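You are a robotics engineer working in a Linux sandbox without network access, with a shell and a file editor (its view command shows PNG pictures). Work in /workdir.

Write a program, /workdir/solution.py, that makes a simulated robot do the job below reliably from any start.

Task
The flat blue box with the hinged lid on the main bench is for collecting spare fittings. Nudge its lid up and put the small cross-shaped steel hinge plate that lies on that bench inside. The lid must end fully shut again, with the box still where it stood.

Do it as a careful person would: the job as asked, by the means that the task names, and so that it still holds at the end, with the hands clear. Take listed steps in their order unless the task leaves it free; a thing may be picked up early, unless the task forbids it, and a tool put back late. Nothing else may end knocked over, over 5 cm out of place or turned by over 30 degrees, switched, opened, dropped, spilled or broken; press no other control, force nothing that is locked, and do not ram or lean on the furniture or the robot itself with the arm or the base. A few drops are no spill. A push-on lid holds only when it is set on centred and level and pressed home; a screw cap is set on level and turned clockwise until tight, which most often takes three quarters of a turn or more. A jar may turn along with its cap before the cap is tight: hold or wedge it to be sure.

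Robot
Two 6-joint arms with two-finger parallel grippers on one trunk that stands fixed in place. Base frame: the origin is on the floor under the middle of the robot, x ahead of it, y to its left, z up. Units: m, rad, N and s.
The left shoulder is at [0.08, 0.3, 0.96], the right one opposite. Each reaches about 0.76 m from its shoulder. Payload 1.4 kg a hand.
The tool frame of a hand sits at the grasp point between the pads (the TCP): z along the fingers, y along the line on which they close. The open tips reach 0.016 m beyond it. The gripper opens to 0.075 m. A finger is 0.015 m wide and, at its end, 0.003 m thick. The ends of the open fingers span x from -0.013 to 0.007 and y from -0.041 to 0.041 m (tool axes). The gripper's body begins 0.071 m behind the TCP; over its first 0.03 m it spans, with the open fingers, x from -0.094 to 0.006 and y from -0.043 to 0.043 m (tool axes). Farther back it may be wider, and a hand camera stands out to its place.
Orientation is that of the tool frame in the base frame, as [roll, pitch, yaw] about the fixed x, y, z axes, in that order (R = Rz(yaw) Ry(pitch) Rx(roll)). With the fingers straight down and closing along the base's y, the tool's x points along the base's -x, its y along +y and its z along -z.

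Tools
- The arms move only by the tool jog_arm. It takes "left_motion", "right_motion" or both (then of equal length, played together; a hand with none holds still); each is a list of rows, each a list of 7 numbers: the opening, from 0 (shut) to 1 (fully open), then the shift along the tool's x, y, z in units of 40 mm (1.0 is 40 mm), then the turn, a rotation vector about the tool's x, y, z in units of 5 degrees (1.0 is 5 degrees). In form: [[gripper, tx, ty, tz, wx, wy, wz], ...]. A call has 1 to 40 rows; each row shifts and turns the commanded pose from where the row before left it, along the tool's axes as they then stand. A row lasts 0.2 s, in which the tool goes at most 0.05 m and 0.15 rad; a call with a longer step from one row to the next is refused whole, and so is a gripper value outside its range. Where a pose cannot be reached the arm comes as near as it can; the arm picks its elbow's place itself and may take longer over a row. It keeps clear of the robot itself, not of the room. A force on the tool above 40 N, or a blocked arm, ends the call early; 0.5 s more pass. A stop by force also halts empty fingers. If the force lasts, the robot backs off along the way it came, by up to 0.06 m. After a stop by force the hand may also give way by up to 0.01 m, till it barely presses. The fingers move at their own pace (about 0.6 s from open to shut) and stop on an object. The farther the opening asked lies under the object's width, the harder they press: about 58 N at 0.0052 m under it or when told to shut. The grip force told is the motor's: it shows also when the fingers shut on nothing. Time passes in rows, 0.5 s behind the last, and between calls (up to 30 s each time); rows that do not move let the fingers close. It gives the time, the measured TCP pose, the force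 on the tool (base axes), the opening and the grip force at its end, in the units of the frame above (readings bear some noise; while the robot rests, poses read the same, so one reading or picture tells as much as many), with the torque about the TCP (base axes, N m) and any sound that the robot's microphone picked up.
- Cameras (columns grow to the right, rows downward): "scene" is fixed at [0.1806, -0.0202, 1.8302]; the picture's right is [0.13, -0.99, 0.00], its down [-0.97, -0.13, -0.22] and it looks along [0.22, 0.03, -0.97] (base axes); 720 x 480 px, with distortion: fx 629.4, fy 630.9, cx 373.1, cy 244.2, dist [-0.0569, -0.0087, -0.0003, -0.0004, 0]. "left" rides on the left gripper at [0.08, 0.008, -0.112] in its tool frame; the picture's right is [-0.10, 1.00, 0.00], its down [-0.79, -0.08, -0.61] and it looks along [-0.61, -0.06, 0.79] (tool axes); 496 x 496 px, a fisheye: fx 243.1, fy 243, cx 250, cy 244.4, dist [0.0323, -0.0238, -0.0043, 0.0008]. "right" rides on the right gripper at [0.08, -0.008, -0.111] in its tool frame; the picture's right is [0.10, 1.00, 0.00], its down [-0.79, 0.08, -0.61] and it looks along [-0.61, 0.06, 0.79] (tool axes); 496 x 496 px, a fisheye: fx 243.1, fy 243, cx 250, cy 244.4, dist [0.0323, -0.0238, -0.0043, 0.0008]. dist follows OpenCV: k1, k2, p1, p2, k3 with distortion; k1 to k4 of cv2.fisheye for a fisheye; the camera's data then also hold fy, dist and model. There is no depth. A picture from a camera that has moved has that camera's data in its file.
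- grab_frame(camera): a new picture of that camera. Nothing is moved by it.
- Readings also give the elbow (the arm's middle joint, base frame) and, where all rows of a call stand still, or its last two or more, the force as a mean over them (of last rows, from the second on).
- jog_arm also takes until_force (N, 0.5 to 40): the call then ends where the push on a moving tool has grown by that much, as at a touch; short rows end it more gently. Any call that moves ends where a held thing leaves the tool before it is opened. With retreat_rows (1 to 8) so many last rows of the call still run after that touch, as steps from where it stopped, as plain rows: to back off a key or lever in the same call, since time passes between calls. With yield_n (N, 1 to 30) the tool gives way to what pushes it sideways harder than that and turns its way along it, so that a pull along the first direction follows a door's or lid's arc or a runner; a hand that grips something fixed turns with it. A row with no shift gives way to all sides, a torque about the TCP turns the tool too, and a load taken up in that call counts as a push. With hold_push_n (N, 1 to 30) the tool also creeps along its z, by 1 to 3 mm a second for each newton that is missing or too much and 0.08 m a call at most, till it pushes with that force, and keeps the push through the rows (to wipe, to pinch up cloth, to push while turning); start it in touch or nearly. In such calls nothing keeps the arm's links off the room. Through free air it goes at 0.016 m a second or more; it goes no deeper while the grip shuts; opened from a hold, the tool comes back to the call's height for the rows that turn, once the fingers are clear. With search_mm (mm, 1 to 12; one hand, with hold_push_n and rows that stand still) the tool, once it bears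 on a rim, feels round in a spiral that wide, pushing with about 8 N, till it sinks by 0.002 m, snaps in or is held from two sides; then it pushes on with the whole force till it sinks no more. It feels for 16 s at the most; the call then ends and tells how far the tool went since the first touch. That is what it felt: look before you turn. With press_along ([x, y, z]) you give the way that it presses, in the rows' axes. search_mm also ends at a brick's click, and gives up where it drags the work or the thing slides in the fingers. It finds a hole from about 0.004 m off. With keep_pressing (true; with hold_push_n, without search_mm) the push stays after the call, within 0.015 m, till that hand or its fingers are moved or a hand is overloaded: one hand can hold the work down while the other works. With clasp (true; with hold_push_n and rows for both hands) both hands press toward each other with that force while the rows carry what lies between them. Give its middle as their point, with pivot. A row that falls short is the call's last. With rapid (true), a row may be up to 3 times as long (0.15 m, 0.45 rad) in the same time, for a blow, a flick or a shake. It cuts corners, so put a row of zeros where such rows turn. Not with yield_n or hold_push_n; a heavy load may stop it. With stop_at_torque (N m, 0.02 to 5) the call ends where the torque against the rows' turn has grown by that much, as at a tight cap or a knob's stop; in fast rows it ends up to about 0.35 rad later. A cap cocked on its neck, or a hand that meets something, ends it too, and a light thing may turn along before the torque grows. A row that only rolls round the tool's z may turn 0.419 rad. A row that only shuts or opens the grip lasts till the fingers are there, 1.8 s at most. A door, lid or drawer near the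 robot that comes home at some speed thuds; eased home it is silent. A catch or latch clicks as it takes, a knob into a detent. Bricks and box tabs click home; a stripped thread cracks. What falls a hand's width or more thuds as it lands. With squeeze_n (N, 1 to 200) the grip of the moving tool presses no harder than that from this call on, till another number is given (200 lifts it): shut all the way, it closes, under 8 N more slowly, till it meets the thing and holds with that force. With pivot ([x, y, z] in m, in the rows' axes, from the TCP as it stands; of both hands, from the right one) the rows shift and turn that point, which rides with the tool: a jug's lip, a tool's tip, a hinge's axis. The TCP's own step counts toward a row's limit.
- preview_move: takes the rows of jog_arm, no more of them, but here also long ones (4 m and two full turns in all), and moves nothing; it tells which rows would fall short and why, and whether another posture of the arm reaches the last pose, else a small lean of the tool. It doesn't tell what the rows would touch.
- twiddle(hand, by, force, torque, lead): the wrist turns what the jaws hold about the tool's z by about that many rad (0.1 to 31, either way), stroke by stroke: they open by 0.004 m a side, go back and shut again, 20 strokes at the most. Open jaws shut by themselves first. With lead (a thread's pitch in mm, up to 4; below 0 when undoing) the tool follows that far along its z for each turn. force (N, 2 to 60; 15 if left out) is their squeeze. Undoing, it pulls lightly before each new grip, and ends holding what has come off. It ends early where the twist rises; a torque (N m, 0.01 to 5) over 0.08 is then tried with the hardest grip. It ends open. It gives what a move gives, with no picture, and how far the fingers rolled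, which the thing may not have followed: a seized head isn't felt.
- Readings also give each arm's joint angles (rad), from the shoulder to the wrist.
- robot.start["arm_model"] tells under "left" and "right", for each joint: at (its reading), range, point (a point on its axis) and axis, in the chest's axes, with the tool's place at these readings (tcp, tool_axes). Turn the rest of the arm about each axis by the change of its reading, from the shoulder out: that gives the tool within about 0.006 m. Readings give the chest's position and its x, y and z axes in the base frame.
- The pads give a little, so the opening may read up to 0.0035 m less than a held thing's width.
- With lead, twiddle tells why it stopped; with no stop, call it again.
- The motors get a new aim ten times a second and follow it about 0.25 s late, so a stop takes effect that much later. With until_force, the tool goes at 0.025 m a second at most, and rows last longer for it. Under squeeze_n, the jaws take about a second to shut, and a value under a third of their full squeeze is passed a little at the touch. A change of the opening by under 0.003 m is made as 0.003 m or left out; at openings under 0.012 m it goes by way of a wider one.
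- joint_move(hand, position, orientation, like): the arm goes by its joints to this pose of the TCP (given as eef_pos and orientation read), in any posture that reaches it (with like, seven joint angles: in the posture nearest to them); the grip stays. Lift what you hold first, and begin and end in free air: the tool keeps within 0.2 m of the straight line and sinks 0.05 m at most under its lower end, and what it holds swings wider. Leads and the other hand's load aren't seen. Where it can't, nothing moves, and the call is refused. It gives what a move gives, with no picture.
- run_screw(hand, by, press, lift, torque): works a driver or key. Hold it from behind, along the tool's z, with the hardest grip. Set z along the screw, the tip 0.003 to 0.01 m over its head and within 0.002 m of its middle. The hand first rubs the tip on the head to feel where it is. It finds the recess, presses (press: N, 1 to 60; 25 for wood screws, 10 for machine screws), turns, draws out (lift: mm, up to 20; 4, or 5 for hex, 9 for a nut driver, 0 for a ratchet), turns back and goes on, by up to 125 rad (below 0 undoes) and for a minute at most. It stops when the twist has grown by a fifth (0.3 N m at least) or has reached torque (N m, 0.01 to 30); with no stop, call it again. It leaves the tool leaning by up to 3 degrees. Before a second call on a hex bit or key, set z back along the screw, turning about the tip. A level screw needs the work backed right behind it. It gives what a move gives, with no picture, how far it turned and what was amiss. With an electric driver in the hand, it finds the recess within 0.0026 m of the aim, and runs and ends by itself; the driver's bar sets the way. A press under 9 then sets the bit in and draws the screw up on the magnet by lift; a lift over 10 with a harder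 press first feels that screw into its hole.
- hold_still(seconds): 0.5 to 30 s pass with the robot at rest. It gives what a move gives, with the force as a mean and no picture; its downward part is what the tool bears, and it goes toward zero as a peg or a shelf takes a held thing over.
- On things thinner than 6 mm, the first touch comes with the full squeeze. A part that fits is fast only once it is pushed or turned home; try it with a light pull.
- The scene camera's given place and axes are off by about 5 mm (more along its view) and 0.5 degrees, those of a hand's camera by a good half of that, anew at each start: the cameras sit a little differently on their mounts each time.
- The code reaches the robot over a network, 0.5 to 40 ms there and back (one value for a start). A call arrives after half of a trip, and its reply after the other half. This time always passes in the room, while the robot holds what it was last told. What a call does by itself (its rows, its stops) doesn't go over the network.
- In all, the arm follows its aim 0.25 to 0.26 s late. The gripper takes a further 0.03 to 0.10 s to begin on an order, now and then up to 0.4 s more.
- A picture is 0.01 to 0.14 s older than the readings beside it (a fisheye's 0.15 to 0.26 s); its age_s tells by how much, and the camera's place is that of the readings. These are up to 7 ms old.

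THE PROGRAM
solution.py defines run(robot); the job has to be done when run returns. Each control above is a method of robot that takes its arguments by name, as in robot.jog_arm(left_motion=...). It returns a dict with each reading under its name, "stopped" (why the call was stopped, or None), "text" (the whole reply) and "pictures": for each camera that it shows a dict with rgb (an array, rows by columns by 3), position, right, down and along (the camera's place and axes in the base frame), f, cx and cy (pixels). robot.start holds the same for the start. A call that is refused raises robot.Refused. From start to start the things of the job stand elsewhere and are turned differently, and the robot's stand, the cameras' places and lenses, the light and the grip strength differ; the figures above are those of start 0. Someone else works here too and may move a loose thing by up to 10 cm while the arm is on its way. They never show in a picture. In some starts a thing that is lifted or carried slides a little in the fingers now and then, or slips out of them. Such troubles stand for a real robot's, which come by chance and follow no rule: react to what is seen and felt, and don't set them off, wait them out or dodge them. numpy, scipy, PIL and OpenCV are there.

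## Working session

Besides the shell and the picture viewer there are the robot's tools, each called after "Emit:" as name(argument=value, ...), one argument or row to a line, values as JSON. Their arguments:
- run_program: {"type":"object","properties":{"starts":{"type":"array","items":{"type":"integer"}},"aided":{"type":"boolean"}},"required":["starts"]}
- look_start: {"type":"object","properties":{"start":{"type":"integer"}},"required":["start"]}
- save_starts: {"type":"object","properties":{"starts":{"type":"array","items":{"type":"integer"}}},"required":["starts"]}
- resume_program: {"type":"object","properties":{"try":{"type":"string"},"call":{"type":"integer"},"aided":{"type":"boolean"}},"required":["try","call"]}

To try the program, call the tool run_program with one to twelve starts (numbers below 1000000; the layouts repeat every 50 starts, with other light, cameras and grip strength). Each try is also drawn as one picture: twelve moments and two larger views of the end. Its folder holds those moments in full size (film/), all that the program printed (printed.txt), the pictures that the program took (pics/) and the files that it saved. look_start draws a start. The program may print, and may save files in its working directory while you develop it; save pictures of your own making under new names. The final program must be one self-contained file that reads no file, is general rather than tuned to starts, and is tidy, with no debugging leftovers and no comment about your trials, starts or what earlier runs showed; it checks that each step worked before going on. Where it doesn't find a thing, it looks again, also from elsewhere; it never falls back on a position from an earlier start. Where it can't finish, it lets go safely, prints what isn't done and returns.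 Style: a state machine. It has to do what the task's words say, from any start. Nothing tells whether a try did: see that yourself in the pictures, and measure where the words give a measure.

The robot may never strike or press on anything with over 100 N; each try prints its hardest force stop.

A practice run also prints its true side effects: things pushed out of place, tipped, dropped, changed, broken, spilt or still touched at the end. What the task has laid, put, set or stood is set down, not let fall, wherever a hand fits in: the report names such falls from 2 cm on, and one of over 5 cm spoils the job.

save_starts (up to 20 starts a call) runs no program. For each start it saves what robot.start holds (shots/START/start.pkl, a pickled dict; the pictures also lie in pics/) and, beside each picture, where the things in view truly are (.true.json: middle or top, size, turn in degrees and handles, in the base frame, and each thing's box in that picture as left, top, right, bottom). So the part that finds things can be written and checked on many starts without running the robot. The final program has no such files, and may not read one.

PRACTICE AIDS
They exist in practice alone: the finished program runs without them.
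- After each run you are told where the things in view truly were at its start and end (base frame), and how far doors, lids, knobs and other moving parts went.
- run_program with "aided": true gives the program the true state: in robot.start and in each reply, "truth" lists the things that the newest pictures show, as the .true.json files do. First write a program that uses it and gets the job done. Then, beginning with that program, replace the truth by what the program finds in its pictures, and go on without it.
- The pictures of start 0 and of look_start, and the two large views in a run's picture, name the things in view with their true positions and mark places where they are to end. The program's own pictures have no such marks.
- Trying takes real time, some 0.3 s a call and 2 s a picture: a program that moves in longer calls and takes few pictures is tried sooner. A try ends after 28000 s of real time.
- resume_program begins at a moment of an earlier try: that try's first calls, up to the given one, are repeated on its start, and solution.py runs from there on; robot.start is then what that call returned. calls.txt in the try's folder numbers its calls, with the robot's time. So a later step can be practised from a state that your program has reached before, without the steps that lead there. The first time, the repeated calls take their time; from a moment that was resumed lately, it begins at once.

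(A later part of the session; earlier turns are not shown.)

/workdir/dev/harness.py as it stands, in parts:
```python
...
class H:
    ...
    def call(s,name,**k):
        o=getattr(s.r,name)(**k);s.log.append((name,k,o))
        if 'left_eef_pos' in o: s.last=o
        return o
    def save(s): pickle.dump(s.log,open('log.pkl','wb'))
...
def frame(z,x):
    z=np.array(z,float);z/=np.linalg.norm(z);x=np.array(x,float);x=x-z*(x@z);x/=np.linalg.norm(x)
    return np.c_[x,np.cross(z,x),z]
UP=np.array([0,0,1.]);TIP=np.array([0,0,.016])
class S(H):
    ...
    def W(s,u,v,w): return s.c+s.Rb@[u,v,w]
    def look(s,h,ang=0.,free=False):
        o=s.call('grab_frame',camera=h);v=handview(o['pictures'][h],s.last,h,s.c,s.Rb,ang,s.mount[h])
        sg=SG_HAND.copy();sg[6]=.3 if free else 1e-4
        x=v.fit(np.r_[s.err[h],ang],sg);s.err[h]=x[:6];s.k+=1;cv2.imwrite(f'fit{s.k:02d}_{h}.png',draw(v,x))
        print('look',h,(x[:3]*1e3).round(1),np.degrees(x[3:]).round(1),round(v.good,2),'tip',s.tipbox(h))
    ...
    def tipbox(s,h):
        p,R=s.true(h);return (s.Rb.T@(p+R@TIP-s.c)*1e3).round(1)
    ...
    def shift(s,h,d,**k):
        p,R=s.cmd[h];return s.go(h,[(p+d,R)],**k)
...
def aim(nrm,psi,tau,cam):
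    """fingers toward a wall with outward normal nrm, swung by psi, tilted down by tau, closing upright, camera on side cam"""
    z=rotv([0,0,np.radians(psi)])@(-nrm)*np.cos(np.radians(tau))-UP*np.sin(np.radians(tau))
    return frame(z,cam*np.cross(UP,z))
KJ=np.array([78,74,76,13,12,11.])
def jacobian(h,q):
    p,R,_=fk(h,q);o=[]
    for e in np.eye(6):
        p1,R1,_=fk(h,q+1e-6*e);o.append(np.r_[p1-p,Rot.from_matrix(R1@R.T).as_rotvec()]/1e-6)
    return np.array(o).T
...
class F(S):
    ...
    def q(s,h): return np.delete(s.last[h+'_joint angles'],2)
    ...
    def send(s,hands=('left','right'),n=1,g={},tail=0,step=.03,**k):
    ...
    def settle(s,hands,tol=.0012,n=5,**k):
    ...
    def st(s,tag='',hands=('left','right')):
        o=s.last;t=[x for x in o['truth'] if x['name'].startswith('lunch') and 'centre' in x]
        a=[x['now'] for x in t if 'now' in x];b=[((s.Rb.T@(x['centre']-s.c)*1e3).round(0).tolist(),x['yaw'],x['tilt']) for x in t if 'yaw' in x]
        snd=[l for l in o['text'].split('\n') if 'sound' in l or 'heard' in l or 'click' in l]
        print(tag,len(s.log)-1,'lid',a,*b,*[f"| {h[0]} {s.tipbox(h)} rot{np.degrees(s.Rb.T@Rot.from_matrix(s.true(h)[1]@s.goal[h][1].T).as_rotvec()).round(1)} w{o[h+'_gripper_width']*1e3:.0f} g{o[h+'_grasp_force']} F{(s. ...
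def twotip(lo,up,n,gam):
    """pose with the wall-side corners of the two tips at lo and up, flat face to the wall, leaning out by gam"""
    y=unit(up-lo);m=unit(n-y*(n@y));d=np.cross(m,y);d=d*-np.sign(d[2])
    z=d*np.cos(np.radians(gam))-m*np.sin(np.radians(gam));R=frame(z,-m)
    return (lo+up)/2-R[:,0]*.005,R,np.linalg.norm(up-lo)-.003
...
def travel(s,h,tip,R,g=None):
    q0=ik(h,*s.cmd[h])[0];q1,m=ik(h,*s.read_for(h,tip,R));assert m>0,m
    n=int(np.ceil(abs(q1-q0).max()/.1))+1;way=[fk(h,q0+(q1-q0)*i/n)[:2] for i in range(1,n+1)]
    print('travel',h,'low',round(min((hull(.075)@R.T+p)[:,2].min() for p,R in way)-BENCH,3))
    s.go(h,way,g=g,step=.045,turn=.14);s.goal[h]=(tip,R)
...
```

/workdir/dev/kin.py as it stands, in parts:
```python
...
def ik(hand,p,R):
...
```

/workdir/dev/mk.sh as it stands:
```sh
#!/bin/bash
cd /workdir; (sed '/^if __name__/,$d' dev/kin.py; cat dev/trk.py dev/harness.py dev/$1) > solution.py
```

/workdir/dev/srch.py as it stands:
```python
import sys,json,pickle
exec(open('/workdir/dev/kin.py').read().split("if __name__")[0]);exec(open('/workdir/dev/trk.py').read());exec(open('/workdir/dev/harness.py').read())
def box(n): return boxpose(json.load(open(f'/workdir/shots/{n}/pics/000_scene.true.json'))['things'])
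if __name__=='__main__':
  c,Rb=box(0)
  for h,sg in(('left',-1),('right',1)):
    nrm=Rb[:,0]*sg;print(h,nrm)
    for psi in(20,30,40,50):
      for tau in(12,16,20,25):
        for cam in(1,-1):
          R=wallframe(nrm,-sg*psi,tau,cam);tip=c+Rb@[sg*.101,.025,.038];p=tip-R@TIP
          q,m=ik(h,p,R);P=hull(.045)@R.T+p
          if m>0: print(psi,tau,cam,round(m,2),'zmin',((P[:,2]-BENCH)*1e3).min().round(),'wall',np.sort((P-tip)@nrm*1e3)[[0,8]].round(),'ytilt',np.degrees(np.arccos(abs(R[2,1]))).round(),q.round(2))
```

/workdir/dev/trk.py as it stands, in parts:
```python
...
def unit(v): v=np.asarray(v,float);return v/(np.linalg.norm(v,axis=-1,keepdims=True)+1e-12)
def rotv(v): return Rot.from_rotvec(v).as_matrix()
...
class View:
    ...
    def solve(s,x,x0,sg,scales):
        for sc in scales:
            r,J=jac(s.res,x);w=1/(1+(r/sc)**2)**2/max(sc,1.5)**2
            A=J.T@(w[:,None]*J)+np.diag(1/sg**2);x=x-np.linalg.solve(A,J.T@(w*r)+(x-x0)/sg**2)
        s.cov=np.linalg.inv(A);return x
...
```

Emit:
run_program(
  starts=[48],
  aided=true,
)

```text
start 48: the program ran to its end; ended at 51 s after 63 calls; force stops 0; side effects: lunch box lid is still touched; picture: runs/019_start48/film.png
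truly, at the start (base frame, m): hinge plate middle [0.545, 0.022, 0.884], turned -97.0 degrees; lunch box top [0.465, -0.11, 0.884], turned -178.0 degrees; lunch box middle [0.465, -0.11, 0.901], turned -178.0 degrees; lunch box lid middle [0.465, -0.108, 0.947], turned to -0.0 degrees (shut 0.0, open 105.0); round knob middle [0.585, -0.375, 0.892], turned 90.0 degrees; freshly glued block middle [0.46, 0.59, 0.905], turned -88.0 degrees; freshly glued block middle [0.52, 0.59, 0.905], turned -90.0 degrees; dark pine sample middle [0.625, 0.54, 0.89], turned -87.0 degrees
truly, at the end (base frame, m): hinge plate middle [0.545, 0.022, 0.884], turned -97.0 degrees; lunch box lid middle [0.463, -0.09, 0.947], turned to -0.0 degrees (shut 0.0, open 105.0); lunch box middle [0.464, -0.093, 0.902], turned -176.0 degrees; round knob middle [0.585, -0.375, 0.892], turned 90.0 degrees; marked drawer front middle [0.79, -0.13, 0.901], turned -90.0 degrees; right runner screw middle [0.79, 0.14, 0.896], slid to 0.014 (shut 0.0, open 0.014); filled trim board middle [0.75, -0.45, 0.889], turned -88.0 degrees; middle runner screw middle [0.79, 0.25, 0.91], slid to 0.0 (shut 0.0, open 0.014)
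truly, parts that move: lunch box lid turns from 0 (shut) to 105 (open) degrees: -0 at the start, -0 to -0 on the way, -0 at the end; right runner screw slides from 0 (shut) to 14 (open) mm: 14 at the start, 14 to 14 on the way, 14 at the end; middle runner screw slides from 0 (shut) to 14 (open) mm: 0 at the start, 0 to 0 on the way, 0 at the end
.0, 0.0, 22.0], -178.0, 0) | r [ -4.1 -58.1  66.5] rot[0.5 0.8 0.4] w0 g31.3 F[-2. -7. 23.] 
press 34 lid [-0.0] ([-0.0, 15.0, 21.0], -177.0, 0) | r [ -5.6 -42.8  65.1] rot[3.  1.3 1.7] w0 g31.5 F[-1. -6. 28.] 
look right [  3.4 -16.   12.1] [-1.7 -2.4 -2.5  0. ] 0.98 tip [ -1.5 -59.3  77.2]
look left [  6.9 -18.3 -10. ] [ 2.8  0.1 -0.2  0. ] 0.89 tip [ 3.4 85.4 39.2]
look left [  6.2 -21.6 -12.5] [ 2.2  0.4 -1.   0. ] 0.91 tip [-1.7 71.2 34.5]
lift 47 lid [-0.0] ([-1.0, 17.0, 22.0], -176.0, 0) | l [-1.3 76.6 42.3] rot[0.5 0.5 0.5] w0 g38.8 F[ 2. -1. -4.] 
lift 48 lid [-0.0] ([-1.0, 17.0, 22.0], -176.0, 0) | l [-2.  76.4 45.3] rot[0.2 0.3 0.2] w0 g38.7 F[ 3. -2. -3.] 
lift 49 lid [-0.0] ([-1.0, 17.0, 22.0], -176.0, 0) | l [-1.6 76.1 48. ] rot[-0.1  0.1  0.2] w0 g38.1 F[-1.  1. -1.] 
lift 50 lid [-0.0] ([-0.0, 17.0, 22.0], -176.0, 0) | l [ 1.3 75.4 60.4] rot[-1.1 -2.1 -0.3] w0 g39.1 F[-1.  0. -3.] 
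lift 51 lid [-0.0] ([-0.0, 17.0, 22.0], -176.0, 0) | l [ 3.8 74.  73.6] rot[-2.6 -3.9 -0.1] w0 g38.1 F[-2.  1. -2.] 
lift 52 lid [-0.0] ([-0.0, 17.0, 22.0], -176.0, 0) | l [ 4.9 73.8 82.2] rot[-3.3 -5.4 -0.2] w0 g38.3 F[-3.  2. -0.] 
lift 53 lid [-0.0] ([-0.0, 17.0, 22.0], -176.0, 0) | l [ 5.6 71.4 89.6] rot[-4.2 -6.1 -0.5] w0 g38.2 F[ 3. -1. -3.] 
lift 54 lid [-0.0] ([-0.0, 17.0, 22.0], -176.0, 0) | l [ 6.3 70.7 98.2] rot[-5.  -7.5 -0.7] w0 g38.6 F[ 3. -1. -3.] 
lift 55 lid [-0.0] ([-0.0, 17.0, 22.0], -176.0, 0) | l [  7.6  71.  106.4] rot[-6.  -8.6 -1.1] w0 g38.1 F[-0. -1. -5.] 
lift 56 lid [-0.0] ([-0.0, 17.0, 22.0], -176.0, 0) | l [  8.1  70.1 114.9] rot[-6.5 -9.7 -1.2] w0 g38.3 F[-0.  0. -2.] 
lift 57 lid [-0.0] ([-0.0, 17.0, 22.0], -176.0, 0) | l [  7.6  68.7 124.9] rot[ -7.6 -11.   -1.3] w0 g38.8 F[-0.  1. -5.] 
lift 58 lid [-0.0] ([-0.0, 17.0, 22.0], -176.0, 0) | l [  7.6  69.2 132. ] rot[ -8.5 -12.   -1.5] w0 g39.0 F[-1. -0. -2.] 
lift 59 lid [-0.0] ([-0.0, 17.0, 22.0], -176.0, 0) | l [  7.8  69.  139.2] rot[ -9.1 -13.   -1.6] w0 g38.5 F[ 0. -1. -3.] 
lift 60 lid [-0.0] ([-0.0, 17.0, 22.0], -176.0, 0) | l [  7.3  68.4 150. ] rot[-10.1 -14.5  -2. ] w0 g38.6 F[ 1. -1. -2.] 
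lift 61 lid [-0.0] ([-0.0, 17.0, 22.0], -176.0, 0) | l [  6.1  67.2 159.4] rot[-11.  -16.   -2.3] w0 g38.1 F[-0.  0.  1.] 
look left [  8.2 -22.1 -12.9] [2.8 0.9 0.2 0.3] 0.8 tip [  8.4  66.9 158.8]
end 63 lid [-0.0] ([-0.0, 17.0, 22.0], -176.0, 0) | l [  8.4  66.9 158.8] rot[-10.2 -15.6  -1.1] w0 g38.1 F[-0.  0.  1.] | r [ -1.6 -57.1  77. ] rot[ 2.  -0.4  0.2] w0 g31.5 F[-0. -8. 28.]
```

```bash
cd /workdir; cat >> dev/harness.py <<'EOF'
SLOPE=np.array([-.0225,0,-.001])
def sloped(pt,m,t,beta):
    """sloped face on pt, pressing along m; fingers swung by beta toward t"""
    d=np.cross(m,t);d=d*-np.sign(d[2]);d=d*np.cos(np.radians(beta))+t*np.sin(np.radians(beta))
    R=frame(m+d,d-m);return pt+R@(TIP-SLOPE),R
EOF
cat > dev/e12.py <<'EOF'
def run(robot):
    h=F(robot);n=h.Rb[:,1];u=h.Rb[:,0];L,Rt='left','right'
    try:
        for a in(L,Rt): h.shift(a,UP*.11)
        lo=h.W(-.025,.0643,.017)
        def pose(w): return twotip(lo,h.W(0.,.0705,w),n,27)
        A,RA,d=pose(.037);m=unit(n-.6*UP);E=h.W(-.02,-.0645,.0695);B,RB=sloped(E,m,u,25)
        for a,t,R,g in((Rt,B-m*.02,RB,0),(L,A+n*.02,RA,d/.075)):
            h.travel(a,t+UP*.10,R,g);h.goal[a]=(t+UP*.04,R);h.send([a]);h.look(a);h.goal[a]=(t,R);h.settle([a]);h.look(a)
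        h.goal={L:(A+n*.004,RA),Rt:(B-m*.004,RB)};h.settle([L,Rt]);h.look(L);h.look(Rt);h.settle([L,Rt]);h.st('near')
        h.goal={L:(A,RA),Rt:(B,RB)}
        for N in(4,10,18,25):
            f=-n*N;h.wr[L]=np.r_[f,np.cross(lo-A,f)];b=(n-.7*UP)*N;h.wr[Rt]=np.r_[b,np.cross(E-B,b)];h.send(n=2);h.st('press')
        h.call('grab_frame',camera=L);h.call('grab_frame',camera=Rt)
        for w in(.041,.045,.049,.053,.057,.061,.066):
            A,RA,d=pose(w);h.goal[L]=(A,RA);h.wr[L]=np.r_[f,np.cross(lo-A,f)];h.send([L],g={L:d/.075});h.st('open',[L]);h.call('grab_frame',camera=L)
        h.call('grab_frame',camera='scene');h.st('end')
    finally: h.save()
EOF
dev/mk.sh e12.py; cat > dev/t1.py <<'EOF'
from srch import *
c,Rb=box(38);n=Rb[:,1];W=lambda *a:c+Rb@np.array(a);u=Rb[:,0]
for beta in(0,15,25,40):
    B,R=sloped(W(-.02,-.0645,.0695),unit(n-.6*UP),u,beta);print(beta,Rb.T@(B-c),ik('right',B-R@TIP,R),ik('right',B-R@TIP+UP*.11,R)[1],(Rb.T@R).T.round(2).tolist())
EOF
cd dev; python t1.py
```

```text
0 [-0.02   -0.0822  0.0476] (array([ 0.6108,  0.6988,  1.011 ,  1.2327,  1.4271, -0.6172]), np.float64(0.3032541620246936)) -0.11618144211362952 [[-0.0, -0.97, -0.24], [-1.0, 0.0, 0.0], [-0.0, 0.24, -0.97]]
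15 [-0.0128 -0.0817  0.0484] (array([ 0.6713,  0.5533,  1.27  ,  0.9994,  1.5869, -0.7366]), np.float64(0.5365602153154589)) -0.05704092186944498 [[0.18, -0.96, -0.22], [-0.97, -0.13, -0.22], [0.18, 0.25, -0.95]]
25 [-0.0082 -0.0809  0.0498] (array([ 0.7094,  0.468 ,  1.4346,  0.8353,  1.6879, -0.8302]), np.float64(0.7006828894453103)) 0.2136240986554232 [[0.3, -0.94, -0.19], [-0.91, -0.22, -0.36], [0.3, 0.28, -0.91]]
40 [-0.002  -0.0788  0.0532] (array([ 0.7604,  0.3579,  1.6743,  0.5653,  1.8244, -0.997 ]), np.float64(0.9706941099618631)) 0.5313428810205987 [[0.45, -0.89, -0.1], [-0.77, -0.33, -0.55], [0.45, 0.33, -0.83]]
```

Emit:
run_program(
  starts=[38],
  aided=true,
)

```text
start 38: the program ran to its end; ended at 43 s after 57 calls; force stops 0; side effects: lunch box is still touched; lunch box lid is still touched; picture: runs/020_start38/film.png
truly, at the start (base frame, m): hinge plate middle [0.505, 0.274, 0.884], turned -70.0 degrees; lunch box top [0.479, 0.034, 0.884], turned 161.0 degrees; round knob middle [0.535, -0.238, 0.892], turned 90.0 degrees; lunch box middle [0.479, 0.034, 0.901], turned 161.0 degrees; lunch box lid middle [0.48, 0.037, 0.947], turned to -0.0 degrees (shut 0.0, open 105.0); filled trim board middle [0.7, -0.35, 0.889], turned -88.0 degrees; freshly glued block middle [0.41, 0.69, 0.905], turned -88.0 degrees; freshly glued block middle [0.47, 0.69, 0.905], turned -90.0 degrees; dark pine sample middle [0.575, 0.64, 0.89], turned -87.0 degrees; middle runner screw middle [0.74, 0.35, 0.91], slid to 0.0 (shut 0.0, open 0.014); right runner screw middle [0.74, 0.24, 0.896], slid to 0.014 (shut 0.0, open 0.014); mitred return piece middle [0.67, -0.55, 0.889], turned -90.0 degrees
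truly, at the end (base frame, m): hinge plate middle [0.505, 0.274, 0.884], turned -70.0 degrees; lunch box lid middle [0.48, 0.033, 0.947], turned to -0.0 degrees (shut 0.0, open 105.0); lunch box middle [0.479, 0.03, 0.902], turned 161.0 degrees; round knob middle [0.535, -0.238, 0.892], turned 90.0 degrees; right runner screw middle [0.74, 0.24, 0.896], slid to 0.014 (shut 0.0, open 0.014); marked drawer front middle [0.74, -0.03, 0.901], turned -90.0 degrees; middle runner screw middle [0.74, 0.35, 0.91], slid to 0.0 (shut 0.0, open 0.014); filled trim board middle [0.7, -0.35, 0.889], turned -88.0 degrees; left runner screw middle [0.74, 0.46, 0.91], slid to 0.0 (shut 0.0, open 0.014)
truly, parts that move: lunch box lid turns from 0 (shut) to 105 (open) degrees: -0 at the start, -0 to -0 on the way, -0 at the end; middle runner screw slides from 0 (shut) to 14 (open) mm: 0 at the start, 0 to 0 on the way, 0 at the end; right runner screw slides from 0 (shut) to 14 (open) mm: 14 at the start, 14 to 14 on the way, 14 at the end; left runner screw slides from 0 (shut) to 14 (open) mm: 0 at the start, 0 to 0 on the way, 0 at the end
travel right low 0.103
look right [2.6 1.4 4. ] [-2.9 -0.8  2.3  0. ] 1.0 tip [ -6.  -96.  100.3]
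look right [ 2.   2.2 -0.3] [-3.5 -1.4  2.   0. ] 0.54 tip [ -9.2 -98.8  56.9]
travel left low 0.066
look left [ 8.7  4.  -7.1] [-0.8  8.4  3.   0. ] 0.99 tip [ -2.7 101.9  62.6]
look left [ 11.2   3.7 -10.5] [-0.7  8.2  3.2 -0. ] 0.92 tip [-8.4 93.4 23.7]
look left [ 12.2   3.9 -11.8] [-0.1  7.8  2.8  0. ] 0.95 tip [-11.9  74.5  23.5]
look right [ 2.4  1.3 -0.3] [-3.5 -1.4  1.9  0. ] 0.55 tip [ -6.8 -83.4  51.7]
near 36 lid [-0.0] ([0.0, 0.0, 22.0], 161.0, 0) | l [-12.5  75.3  25.1] rot[-0.4  0.1  0.1] w29 g0.0 F[1. 1. 1.] | r [ -8.4 -83.1  51.8] rot[0.2 0.1 0.1] w0 g43.7 F[2. 3. 2.] 
press 37 lid [-0.0] ([0.0, 0.0, 22.0], 161.0, 0) | l [-13.2  72.   24.8] rot[-0.5  0.2  0. ] w29 g0.2 F[0. 5. 1.] | r [-12.4 -75.6  51.5] rot[1.4 0.6 0.8] w0 g43.9 F[ 0. -1.  3.] 
press 38 lid [-0.0] ([0.0, 0.0, 22.0], 161.0, 0) | l [-13.6  69.4  25.1] rot[-0.6  0.1 -0.3] w29 g0.0 F[ 2. 10.  1.] | r [-13.5 -74.1  51. ] rot[1.4 0.6 0.9] w0 g44.1 F[-0. -9.  7.] 
press 39 lid [-0.0] ([0.0, 0.0, 22.0], 161.0, 0) | l [-14.5  66.1  25.3] rot[-0.8  0.  -0.9] w29 g0.0 F[ 5. 19. -1.] | r [-14.9 -72.3  50.4] rot[1.7 0.7 1. ] w0 g43.7 F[  1. -10.  13.] 
press 40 lid [-0.0] ([0.0, 0.0, 22.0], 161.0, 0) | l [-14.7  62.9  25.1] rot[-1.  -0.1 -1.3] w29 g0.1 F[ 0. 22.  2.] | r [-15.8 -71.   49.7] rot[1.5 1.  1.1] w0 g44.0 F[ -3. -25.  13.] 
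open 43 lid [-0.0] ([0.0, 0.0, 22.0], 162.0, 0) | l [-16.   63.3  28. ] rot[-0.5  1.4 -0.5] w31 g0.1 F[ 1. 22.  6.] 
open 45 lid [0.0] ([-1.0, -0.0, 23.0], 162.0, 1) | l [-17.4  63.   30.4] rot[0.1 2.2 0. ] w34 g0.0 F[-4. 24. 12.] 
open 47 lid [0.0] ([-1.0, -0.0, 25.0], 163.0, 3) | l [-18.6  63.4  32.5] rot[0.2 3.3 0.5] w37 g0.1 F[-9. 18. 17.] 
open 49 lid [0.0] ([-1.0, -0.0, 26.0], 163.0, 4) | l [-18.9  63.3  35.9] rot[0.2 3.6 1. ] w40 g0.1 F[-12.  18.  17.] 
open 51 lid [-0.0] ([1.0, -4.0, 22.0], 161.0, 0) | l [-13.4  62.2  44.9] rot[-0.9  1.1  0.6] w44 g0.1 F[-5. 21. 10.] 
open 53 lid [-0.0] ([1.0, -4.0, 22.0], 161.0, 0) | l [-12.9  61.8  47.2] rot[-0.2  0.1  0. ] w48 g0.1 F[-8. 19. 11.] 
open 55 lid [-0.0] ([1.0, -4.0, 22.0], 161.0, 0) | l [-13.1  61.6  50.5] rot[ 0.1 -0.2 -0.1] w52 g0.1 F[-5. 19. 10.] 
end 57 lid [-0.0] ([1.0, -4.0, 22.0], 161.0, 0) | l [-13.1  61.6  50.5] rot[ 0.1 -0.2 -0.1] w52 g0.1 F[-5. 19. 10.] | r [-14.5 -74.6  49.6] rot[0.5 0.2 0.7] w0 g43.4 F[  0. -20.  17.]
```

```bash
cd /workdir/runs/020_start38; python - <<'EOF'
import cv2,glob,numpy as np
f=sorted(glob.glob('pics/*left.png'))[-8:]
o=[cv2.resize(cv2.imread(x)[120:340,140:360],None,fx=1.7,fy=1.7,interpolation=cv2.INTER_CUBIC) for x in f]
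cv2.imwrite('/workdir/dev/c.png',np.vstack([np.hstack(o[:4]),np.hstack(o[4:])]))
EOF
ls film
```

```text
00_0s.png
01_7s.png
02_12s.png
03_12s.png
04_18s.png
05_24s.png
06_29s.png
07_35s.png
08_40s.png
09_40s.png
10_43s.png
11_43s.png
```

View /workdir/dev/c.png

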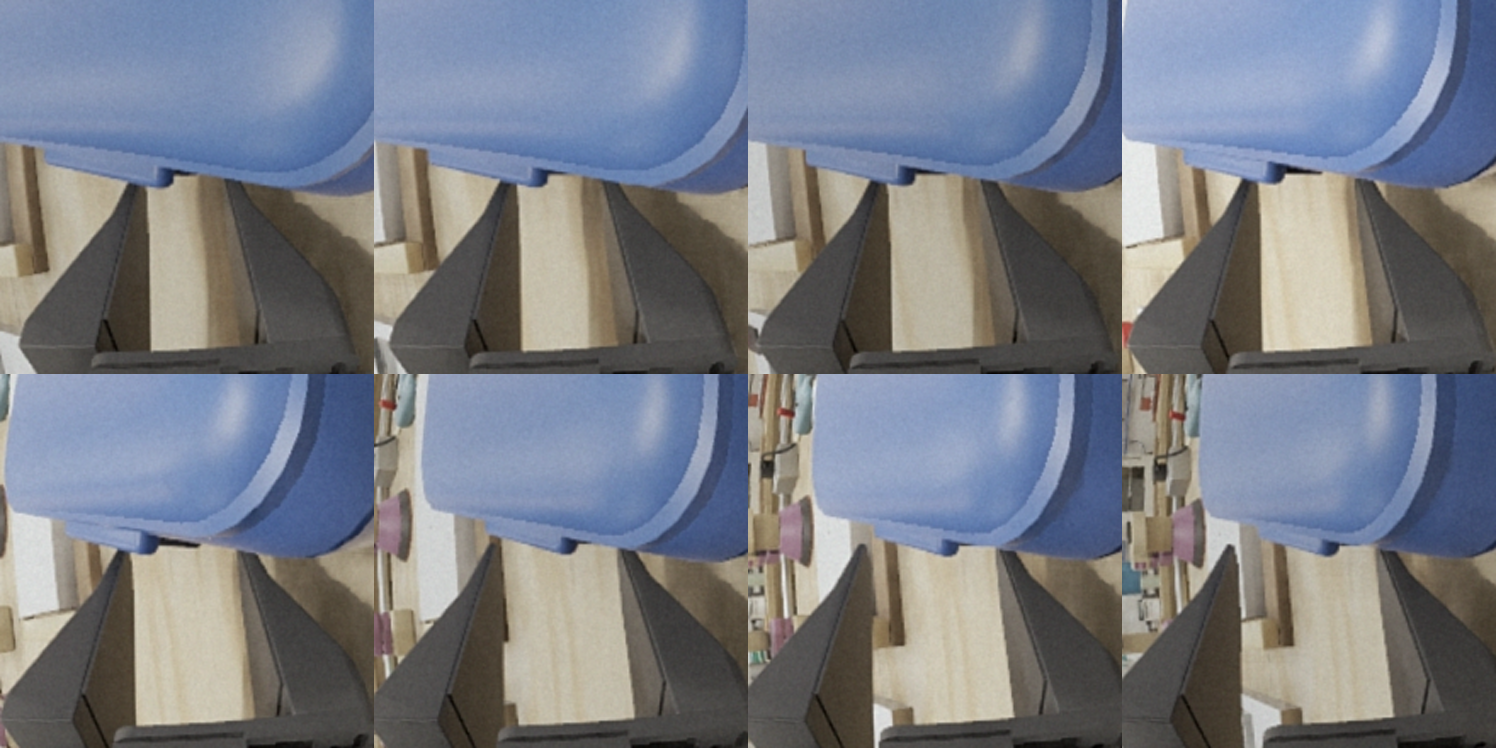

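View /workdir/runs/020_start38/film.png

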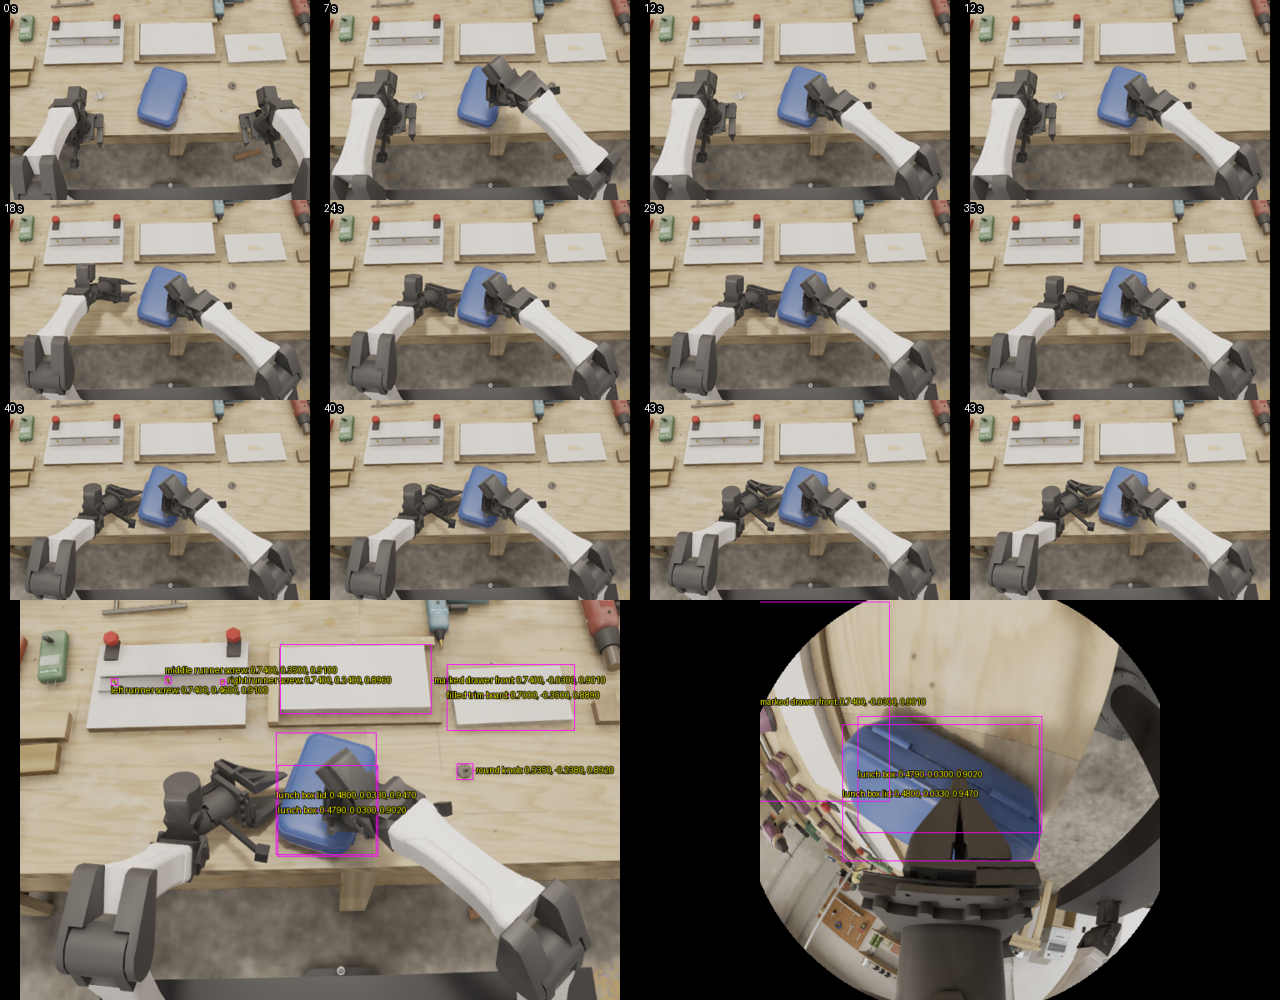

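```bash
cd /workdir; cat > dev/e13.py <<'EOF'
def run(robot):
    h=F(robot);n=h.Rb[:,1];u=h.Rb[:,0];L,Rt='left','right'
    try:
        for a in(L,Rt): h.shift(a,UP*.11)
        RB=aim(-n,-10,28,1);B=h.W(0,-.073,.040)
        h.travel(Rt,B-n*.02+UP*.1,RB,0);h.goal[Rt]=(B-n*.02+UP*.03,RB);h.send([Rt]);h.look(Rt);h.goal[Rt]=(B-n*.005,RB);h.settle([Rt]);h.goal[Rt]=(B,RB)
        for name,g in(('shell',0),('pad',1)):
            z=unit(-UP-.4*n+.35*u);R=frame(z,-u);s=-np.sign(R[:,1]@n)
            P=h.W(0,.04,.073);off=R[:,1]*s*.0375*g
            h.wr[L][:]=0;h.wr[Rt][:]=0
            h.travel(L,P-off+UP*.06,R,g);h.look(L);h.goal[L]=(P-off+UP*.006,R);h.settle([L]);h.goal[L]=(P-off,R)
            for D,H in[(8,0),(20,0)]+[(20,x) for x in range(4,29,3)]:
                f=-UP*D-n*H;h.wr[L]=np.r_[f,np.cross(off,f)];h.wr[Rt][:3]=n*max(0,H-4);h.send(n=2);h.st(f'{name} {H}',[L])
                if h.tipbox(L)[1]<(h.Rb.T@(P-off-h.c))[1]*1e3-24: break
            h.wr[L][:]=0;h.wr[Rt][:]=0;h.goal[L]=(P-off+UP*.06,R);h.send()
    finally: h.save()
EOF
dev/mk.sh e13.py
```

```text
(no output)
```

Emit:
run_program(
  starts=[38],
  aided=true,
)

```text
start 38: the program crashed; ended at 9 s after 7 calls; force stops 0; side effects: none; picture: runs/021_start38/film.png
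truly, at the start (base frame, m): hinge plate middle [0.505, 0.274, 0.884], turned -70.0 degrees; lunch box top [0.479, 0.034, 0.884], turned 161.0 degrees; round knob middle [0.535, -0.238, 0.892], turned 90.0 degrees; lunch box middle [0.479, 0.034, 0.901], turned 161.0 degrees; lunch box lid middle [0.48, 0.037, 0.947], turned to -0.0 degrees (shut 0.0, open 105.0); filled trim board middle [0.7, -0.35, 0.889], turned -88.0 degrees; freshly glued block middle [0.41, 0.69, 0.905], turned -88.0 degrees; freshly glued block middle [0.47, 0.69, 0.905], turned -90.0 degrees; dark pine sample middle [0.575, 0.64, 0.89], turned -87.0 degrees; middle runner screw middle [0.74, 0.35, 0.91], slid to 0.0 (shut 0.0, open 0.014); right runner screw middle [0.74, 0.24, 0.896], slid to 0.014 (shut 0.0, open 0.014); mitred return piece middle [0.67, -0.55, 0.889], turned -90.0 degrees
truly, at the end (base frame, m): hinge plate middle [0.505, 0.274, 0.884], turned -70.0 degrees; lunch box lid middle [0.48, 0.037, 0.947], turned to -0.0 degrees (shut 0.0, open 105.0); lunch box middle [0.479, 0.034, 0.901], turned 161.0 degrees; round knob middle [0.535, -0.238, 0.892], turned 90.0 degrees; marked drawer front middle [0.74, -0.03, 0.901], turned -90.0 degrees; filled trim board middle [0.7, -0.35, 0.889], turned -88.0 degrees; freshly glued block middle [0.41, 0.69, 0.905], turned -88.0 degrees; right runner screw middle [0.74, 0.24, 0.896], slid to 0.014 (shut 0.0, open 0.014); freshly glued block middle [0.47, 0.69, 0.905], turned -90.0 degrees; middle runner screw middle [0.74, 0.35, 0.91], slid to 0.0 (shut 0.0, open 0.014); dark pine sample middle [0.575, 0.64, 0.89], turned -87.0 degrees
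truly, parts that move: lunch box lid turns from 0 (shut) to 105 (open) degrees: -0 at the start, -0 to -0 on the way, -0 at the end; middle runner screw slides from 0 (shut) to 14 (open) mm: 0 at the start, 0 to 0 on the way, 0 at the end; right runner screw slides from 0 (shut) to 14 (open) mm: 14 at the start, 14 to 14 on the way, 14 at the end
travel right low 0.062
look right [ 2.3  1.9 -2.4] [-2.7 -1.9  0.3  0. ] 0.98 tip [  3.4 -90.9  71.3]
Traceback (most recent call last):
  File "solution.py", line 363, in run
    h.travel(L,P-off+UP*.06,R,g);h.look(L);h.goal[L]=(P-off+UP*.006,R);h.settle([L]);h.goal[L]=(P-off,R)
    ~~~~~~~~^^^^^^^^^^^^^^^^^^^^
  File "solution.py", line 343, in travel
    q0=ik(h,*s.cmd[h])[0];q1,m=ik(h,*s.read_for(h,tip,R));assert m>0,m
                                                                 ^^^
AssertionError: -0.0016533787897829444
```

```bash
cd /workdir; sed -i 's/-.4\*n+.35\*u/-.4*n+.6*u/; s/UP\*.06/UP*.045/g' dev/e13.py; dev/mk.sh e13.py
```

```text
(no output)
```

Emit:
run_program(
  starts=[38],
  aided=true,
)

```text
start 38: the program ran to its end; ended at 40 s after 41 calls; force stops 0; side effects: none; picture: runs/022_start38/film.png
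truly, at the start (base frame, m): hinge plate middle [0.505, 0.274, 0.884], turned -70.0 degrees; lunch box top [0.479, 0.034, 0.884], turned 161.0 degrees; round knob middle [0.535, -0.238, 0.892], turned 90.0 degrees; lunch box middle [0.479, 0.034, 0.901], turned 161.0 degrees; lunch box lid middle [0.48, 0.037, 0.947], turned to -0.0 degrees (shut 0.0, open 105.0); filled trim board middle [0.7, -0.35, 0.889], turned -88.0 degrees; freshly glued block middle [0.41, 0.69, 0.905], turned -88.0 degrees; freshly glued block middle [0.47, 0.69, 0.905], turned -90.0 degrees; dark pine sample middle [0.575, 0.64, 0.89], turned -87.0 degrees; middle runner screw middle [0.74, 0.35, 0.91], slid to 0.0 (shut 0.0, open 0.014); right runner screw middle [0.74, 0.24, 0.896], slid to 0.014 (shut 0.0, open 0.014); mitred return piece middle [0.67, -0.55, 0.889], turned -90.0 degrees
truly, at the end (base frame, m): hinge plate middle [0.505, 0.274, 0.884], turned -70.0 degrees; lunch box lid middle [0.459, 0.048, 0.947], turned to -0.0 degrees (shut 0.0, open 105.0); lunch box middle [0.458, 0.046, 0.902], turned 164.0 degrees; round knob middle [0.535, -0.238, 0.892], turned 90.0 degrees; marked drawer front middle [0.74, -0.03, 0.901], turned -90.0 degrees; middle runner screw middle [0.74, 0.35, 0.91], slid to 0.0 (shut 0.0, open 0.014); filled trim board middle [0.7, -0.35, 0.889], turned -88.0 degrees; left runner screw middle [0.74, 0.46, 0.91], slid to 0.0 (shut 0.0, open 0.014)
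truly, parts that move: lunch box lid turns from 0 (shut) to 105 (open) degrees: -0 at the start, -0 to -0 on the way, -0 at the end; middle runner screw slides from 0 (shut) to 14 (open) mm: 0 at the start, 0 to 0 on the way, 0 at the end; right runner screw slides from 0 (shut) to 14 (open) mm: 14 at the start, 14 to 14 on the way, 14 at the end; left runner screw slides from 0 (shut) to 14 (open) mm: 0 at the start, 0 to 0 on the way, 0 at the end
travel right low 0.062
look right [ 1.9  2.2 -3.9] [-2.7 -2.   0.4  0. ] 0.98 tip [  4.1 -91.8  70.2]
travel left low 0.094
look left [-0.3  7.  -8.2] [2.2 6.1 4.  0. ] 0.94 tip [ -7.1  51.2 110.4]
shell 0 15 lid [-0.0] ([1.0, -2.0, 22.0], 161.0, 0) | l [-0.3 40.2 76.8] rot[-0.1 -0.1 -0. ] w0 g40.5 F[-1.  1. 10.] 
shell 0 16 lid [-0.0] ([1.0, -2.0, 22.0], 161.0, 0) | l [-3.9 40.3 69.7] rot[-0.2  1.1  0.1] w0 g40.2 F[-3.  2. 21.] 
shell 4 17 lid [-0.0] ([1.0, -2.0, 22.0], 161.0, 0) | l [-3.7 38.  69.9] rot[-0.5  1.2 -0.1] w0 g40.1 F[-1.  6. 22.] 
shell 7 18 lid [-0.0] ([1.0, -3.0, 21.0], 161.0, 0) | l [-3.9 35.1 70.4] rot[-1.1  0.9 -0.4] w0 g40.0 F[ 0.  9. 23.] 
shell 10 19 lid [-0.0] ([1.0, -3.0, 21.0], 161.0, 0) | l [-3.9 33.4 70.6] rot[-1.3  0.9 -0.6] w0 g39.7 F[-2. 11. 22.] 
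shell 13 20 lid [-0.0] ([1.0, -3.0, 21.0], 161.0, 0) | l [-4.  31.7 70.6] rot[-1.6  0.8 -0.6] w0 g39.7 F[-0. 12. 23.] 
shell 16 21 lid [-0.0] ([0.0, -4.0, 21.0], 161.0, 0) | l [-3.7 29.2 71.3] rot[-1.6  0.8 -0.8] w0 g40.1 F[-2. 17. 22.] 
shell 19 22 lid [-0.0] ([0.0, -4.0, 22.0], 160.0, 0) | l [-6.4 15.8 72. ] rot[-3.2  0.9 -2.5] w0 g40.0 F[ 0. 15. 20.] 
travel left low 0.095
look left [ 9.4  0.2 -9.6] [1.2 7.3 2.1 0. ] 0.87 tip [  9.9  70.1 105.5]
pad 0 32 lid [-0.0] ([-8.0, -2.0, 22.0], 162.0, 0) | l [-1.2 76.  60.6] rot[0.2 0.4 0.1] w75 g0.7 F[ 1. -0. 11.] 
pad 0 33 lid [-0.0] ([-8.0, -2.0, 22.0], 162.0, 0) | l [-4.3 75.5 54.9] rot[ 0.   1.3 -0. ] w75 g1.0 F[-3. -0. 21.] 
pad 4 34 lid [-0.0] ([-8.0, -2.0, 22.0], 162.0, 0) | l [-4.9 71.5 54.2] rot[-0.8  1.2 -0.4] w75 g0.2 F[-3.  5. 21.] 
pad 7 35 lid [-0.0] ([-8.0, -2.0, 22.0], 162.0, 0) | l [-4.7 69.7 54.5] rot[-1.   1.2 -0.6] w75 g0.0 F[-2.  6. 20.] 
pad 10 36 lid [-0.0] ([-8.0, -2.0, 22.0], 162.0, 0) | l [-5.1 68.3 53.9] rot[-1.2  1.3 -0.8] w75 g0.0 F[-2.  9. 20.] 
pad 13 37 lid [-0.0] ([-8.0, -2.0, 22.0], 162.0, 0) | l [-4.7 65.9 55.3] rot[-1.5  1.  -1. ] w75 g0.1 F[-4. 11. 20.] 
pad 16 38 lid [-0.0] ([-8.0, -2.0, 22.0], 162.0, 0) | l [-4.9 64.4 54.6] rot[-1.7  0.8 -1.4] w74 g0.1 F[ 1. 14. 22.] 
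pad 19 39 lid [-0.0] ([-8.0, -2.0, 22.0], 162.0, 0) | l [-5.8 54.3 54.9] rot[-3.   1.  -2.5] w74 g0.1 F[-1. 13. 19.] 
pad 22 40 lid [-0.0] ([-9.0, 0.0, 22.0], 162.0, 0) | l [-11.9  33.6  54.1] rot[-6.3  1.7 -4.6] w75 g0.1 F[ 1. 13. 19.]
```

```bash
cd /workdir; head -14 $(ls -d runs/* | tail -1)/printed.txt | cut -c1-200
```

```text
travel right low 0.062
look right [ 1.9  2.2 -3.9] [-2.7 -2.   0.4  0. ] 0.98 tip [  4.1 -91.8  70.2]
travel left low 0.094
look left [-0.3  7.  -8.2] [2.2 6.1 4.  0. ] 0.94 tip [ -7.1  51.2 110.4]
shell 0 15 lid [-0.0] ([1.0, -2.0, 22.0], 161.0, 0) | l [-0.3 40.2 76.8] rot[-0.1 -0.1 -0. ] w0 g40.5 F[-1.  1. 10.] 
shell 0 16 lid [-0.0] ([1.0, -2.0, 22.0], 161.0, 0) | l [-3.9 40.3 69.7] rot[-0.2  1.1  0.1] w0 g40.2 F[-3.  2. 21.] 
shell 4 17 lid [-0.0] ([1.0, -2.0, 22.0], 161.0, 0) | l [-3.7 38.  69.9] rot[-0.5  1.2 -0.1] w0 g40.1 F[-1.  6. 22.] 
shell 7 18 lid [-0.0] ([1.0, -3.0, 21.0], 161.0, 0) | l [-3.9 35.1 70.4] rot[-1.1  0.9 -0.4] w0 g40.0 F[ 0.  9. 23.] 
shell 10 19 lid [-0.0] ([1.0, -3.0, 21.0], 161.0, 0) | l [-3.9 33.4 70.6] rot[-1.3  0.9 -0.6] w0 g39.7 F[-2. 11. 22.] 
shell 13 20 lid [-0.0] ([1.0, -3.0, 21.0], 161.0, 0) | l [-4.  31.7 70.6] rot[-1.6  0.8 -0.6] w0 g39.7 F[-0. 12. 23.] 
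shell 16 21 lid [-0.0] ([0.0, -4.0, 21.0], 161.0, 0) | l [-3.7 29.2 71.3] rot[-1.6  0.8 -0.8] w0 g40.1 F[-2. 17. 22.] 
shell 19 22 lid [-0.0] ([0.0, -4.0, 22.0], 160.0, 0) | l [-6.4 15.8 72. ] rot[-3.2  0.9 -2.5] w0 g40.0 F[ 0. 15. 20.] 
travel left low 0.095
look left [ 9.4  0.2 -9.6] [1.2 7.3 2.1 0. ] 0.87 tip [  9.9  70.1 105.5]
```

```bash
cd /workdir/dev; cat > t1.py <<'EOF'
from srch import *
c,Rb=box(24);n=Rb[:,1];W=lambda *a:c+Rb@np.array(a);u=Rb[:,0]
for psi in(0,15,30):
 for tau in(-10,0,8):
  for cam in(1,-1):
    R=aim(n,psi,tau,cam);q,m=ik('right',W(0,.066,.028)-R@TIP,R)
    if m>0: print(psi,tau,cam,round(m,2),q.round(2))
m=unit(n-.6*UP);d=np.cross(m,u);d*=-np.sign(d[2])
for beta in(0,20,35):
    z=d*np.cos(np.radians(beta))-u*np.sin(np.radians(beta));R=frame(z,m);print(u,ik('left',W(0,-.0645,.0695)-R@[.006,0,-.005],R))
EOF
python t1.py
```

```text
0 8 -1 0.18 [ 1.    0.44  2.74 -1.36  2.54 -1.36]
[-0.014   0.9999  0.    ] (None, np.float64(-0.34622179742426346))
[-0.014   0.9999  0.    ] (None, np.float64(-0.07909864206030764))
[-0.014   0.9999  0.    ] (array([0.6652, 0.9542, 0.7427, 0.6695, 1.3883, 0.5797]), np.float64(0.5025559862594049))
```

View /workdir/shots/24/pics/000_scene.png

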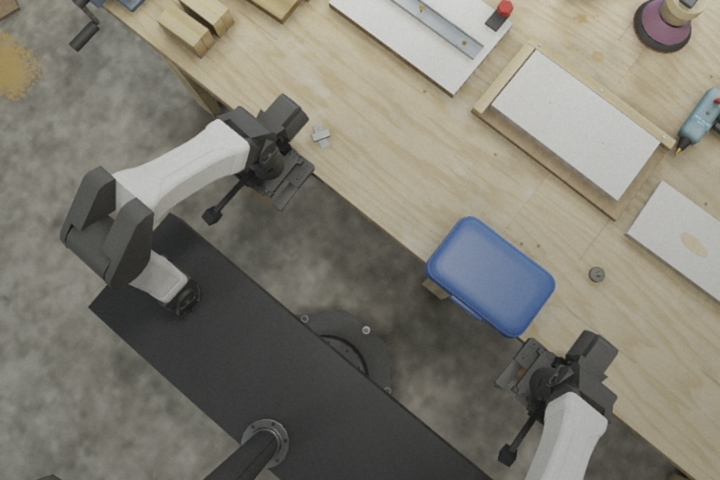

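```bash
cd /workdir/dev; cat > t1.py <<'EOF'
from srch import *
L=pickle.load(open('/workdir/runs/020_start38/log.pkl','rb'));c,Rb=box(38);h='left'
o=L[0][2];p=np.array(o[h+'_eef_pos']);R=Rot.from_euler('xyz',o[h+'_orientation']).as_matrix()
for i,(n,k,o) in enumerate(L):
    for r in k.get(h+'_motion',[]): p=p+R@np.array(r[1:4])*.04;R=R@rotv(np.radians(5)*np.array(r[4:]))
    if i>=34 and n=='jog_arm':
        q=np.delete(o[h+'_joint angles'],2);qc=ik(h,p,R)[0];J=jacobian(h,q);w=np.linalg.solve(J.T,-KJ*(qc-q))
        t=-J.T@np.r_[o[h+'_ft_force'],o[h+'_wrist_torque']]
        print(i,'spring',(Rb.T@w[:3]).round(0),(Rb.T@w[3:]).round(1),'read',(Rb.T@o[h+'_ft_force']).round(0),(Rb.T@o[h+'_wrist_torque']).round(1),(KJ*(qc-q)).round(1),t.round(1))
print(L[47][2]['text'])
EOF
python t1.py
```

```text
34 spring [5. 1. 0.] [ 0.   0.2 -0.7] read [5. 2. 1.] [ 0.3  0.  -0.1] [ 0.2  0.2  1.5  0.6 -0.1  0.2] [ 0.9  0.5  1.8  0.8 -0.6  0.1]
35 spring [5. 1. 0.] [ 0.1  0.2 -0.6] read [5. 1. 2.] [ 0.3  0.1 -0.2] [ 0.1  0.2  1.5  0.6 -0.1  0.2] [ 0.4  0.8  1.8  0.8 -0.4  0.1]
36 spring [3. 1. 0.] [-0.1 -0.2 -0.3] read [1. 1. 1.] [ 0.2  0.  -0.1] [ 0.2  0.3  1.2  0.7 -0.   0.1] [ 0.2  0.4  0.5  0.2 -0.1  0.2]
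37 spring [4. 6. 0.] [-0.  -0.1 -0.5] read [0. 5. 1.] [ 0.4  0.  -0.2] [ 2.1  0.3  1.5  0.7 -0.5  0.2] [ 1.9  0.3  0.6  0.3 -0.7  0.3]
38 spring [ 4. 10.  0.] [ 0.1 -0.1 -0.5] read [ 2. 10.  1.] [ 0.4  0.  -0.3] [ 4.4  0.4  1.8  0.9 -1.3  0.2] [ 4.2  0.5  1.4  0.7 -1.4  0.3]
39 spring [ 3. 17.  0.] [ 0.4 -0.3 -0.2] read [ 5. 19. -1.] [ 0.6  0.1 -0.4] [ 7.5  0.6  2.1  1.2 -2.4  0.3] [ 8.3 -0.2  2.   0.9 -3.   0.3]
40 spring [ 4. 23. -1.] [ 0.4 -0.4 -0.1] read [ 0. 22.  2.] [ 0.8  0.1 -0.2] [10.2  0.5  2.5  1.4 -3.3  0.3] [ 9.6  0.8  1.7  0.8 -3.   0.4]
43 spring [ 3. 22.  6.] [ 1.7  1.3 -0.2] read [ 1. 22.  6.] [1.6 0.7 0.4] [ 9.7  1.7  3.1  0.8 -3.6  0.3] [10.2  2.3  3.   1.  -3.6  0.2]
45 spring [-3. 19. 11.] [2.6 1.6 0.9] read [-4. 24. 12.] [2.4 1.6 0.7] [ 9.4  3.2  2.6  0.5 -3.8  0.4] [10.9  3.9  3.   0.7 -3.8  0.3]
47 spring [-6. 19. 16.] [3.7 3.  1.1] read [-9. 18. 17.] [3.  1.9 1.7] [ 9.2  4.3  2.6 -0.  -4.   0.4] [ 9.3  5.2  2.6  0.5 -3.5  0.1]
49 spring [-10.  17.  20.] [4.3 3.5 1.9] read [-12.  18.  17.] [3.1 2.1 2. ] [ 8.9  5.3  2.1 -0.2 -4.1  0.4] [ 9.3  5.3  1.9  0.4 -3.5  0.2]
51 spring [-5. 17. 12.] [2.5 1.6 1.8] read [-5. 21. 10.] [1.5 0.8 0.9] [ 9.2  3.9  2.4  0.7 -3.8  0.2] [ 9.8  3.5  2.5  1.  -3.   0.2]
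53 spring [-5. 17. 11.] [2.4 1.2 1.8] read [-8. 19. 11.] [1.7 0.9 1. ] [ 9.1  3.6  2.2  0.8 -3.7  0.4] [ 9.   3.8  1.7  0.9 -2.6  0.3]
55 spring [-6. 16. 11.] [2.6 1.4 2. ] read [-5. 19. 10.] [1.7 0.8 1. ] [ 9.   3.7  2.1  0.8 -3.7  0.6] [ 9.1  3.7  2.3  1.1 -2.8  0.3]
time_s: 38.7
left_eef_pos: [0.461, 0.1065, 0.933]
left_orientation: [-2.082, -0.324, -2.259]
left_ft_force: [-2.5, 20.2, 16.6]
left_wrist_torque: [3.42, 0.88, 1.7]
left_gripper_width: 0.0366
left_grasp_force: 0.1
left_joint angles: [0.147, 0.281, 0.0, 2.297, -0.4, 0.948, 1.553]
left_elbow: [0.152, 0.2858, 1.214]
right_eef_pos: [0.4329, -0.0355, 0.9444]
right_orientation: [-2.795, 0.262, -1.618]
right_ft_force: [-8.3, -21.5, 15.3]
right_wrist_torque: [0.58, -0.22, 0.1]
right_gripper_width: 0.0
right_grasp_force: 43.3
right_joint angles: [0.705, 0.445, 0.0, 1.463, 0.806, 1.625, -0.785]
right_elbow: [0.1621, -0.2129, 1.1979]
left joints allow a turn about the tool's z of: [3.665, -0.349]
chest position: [-0.0007, -0.0, 0.96]
chest axes: [[1.0, 0.0, 0.0009], [0.0, 1.0, 0.0001], [-0.0009, -0.0001, 1.0]]
```

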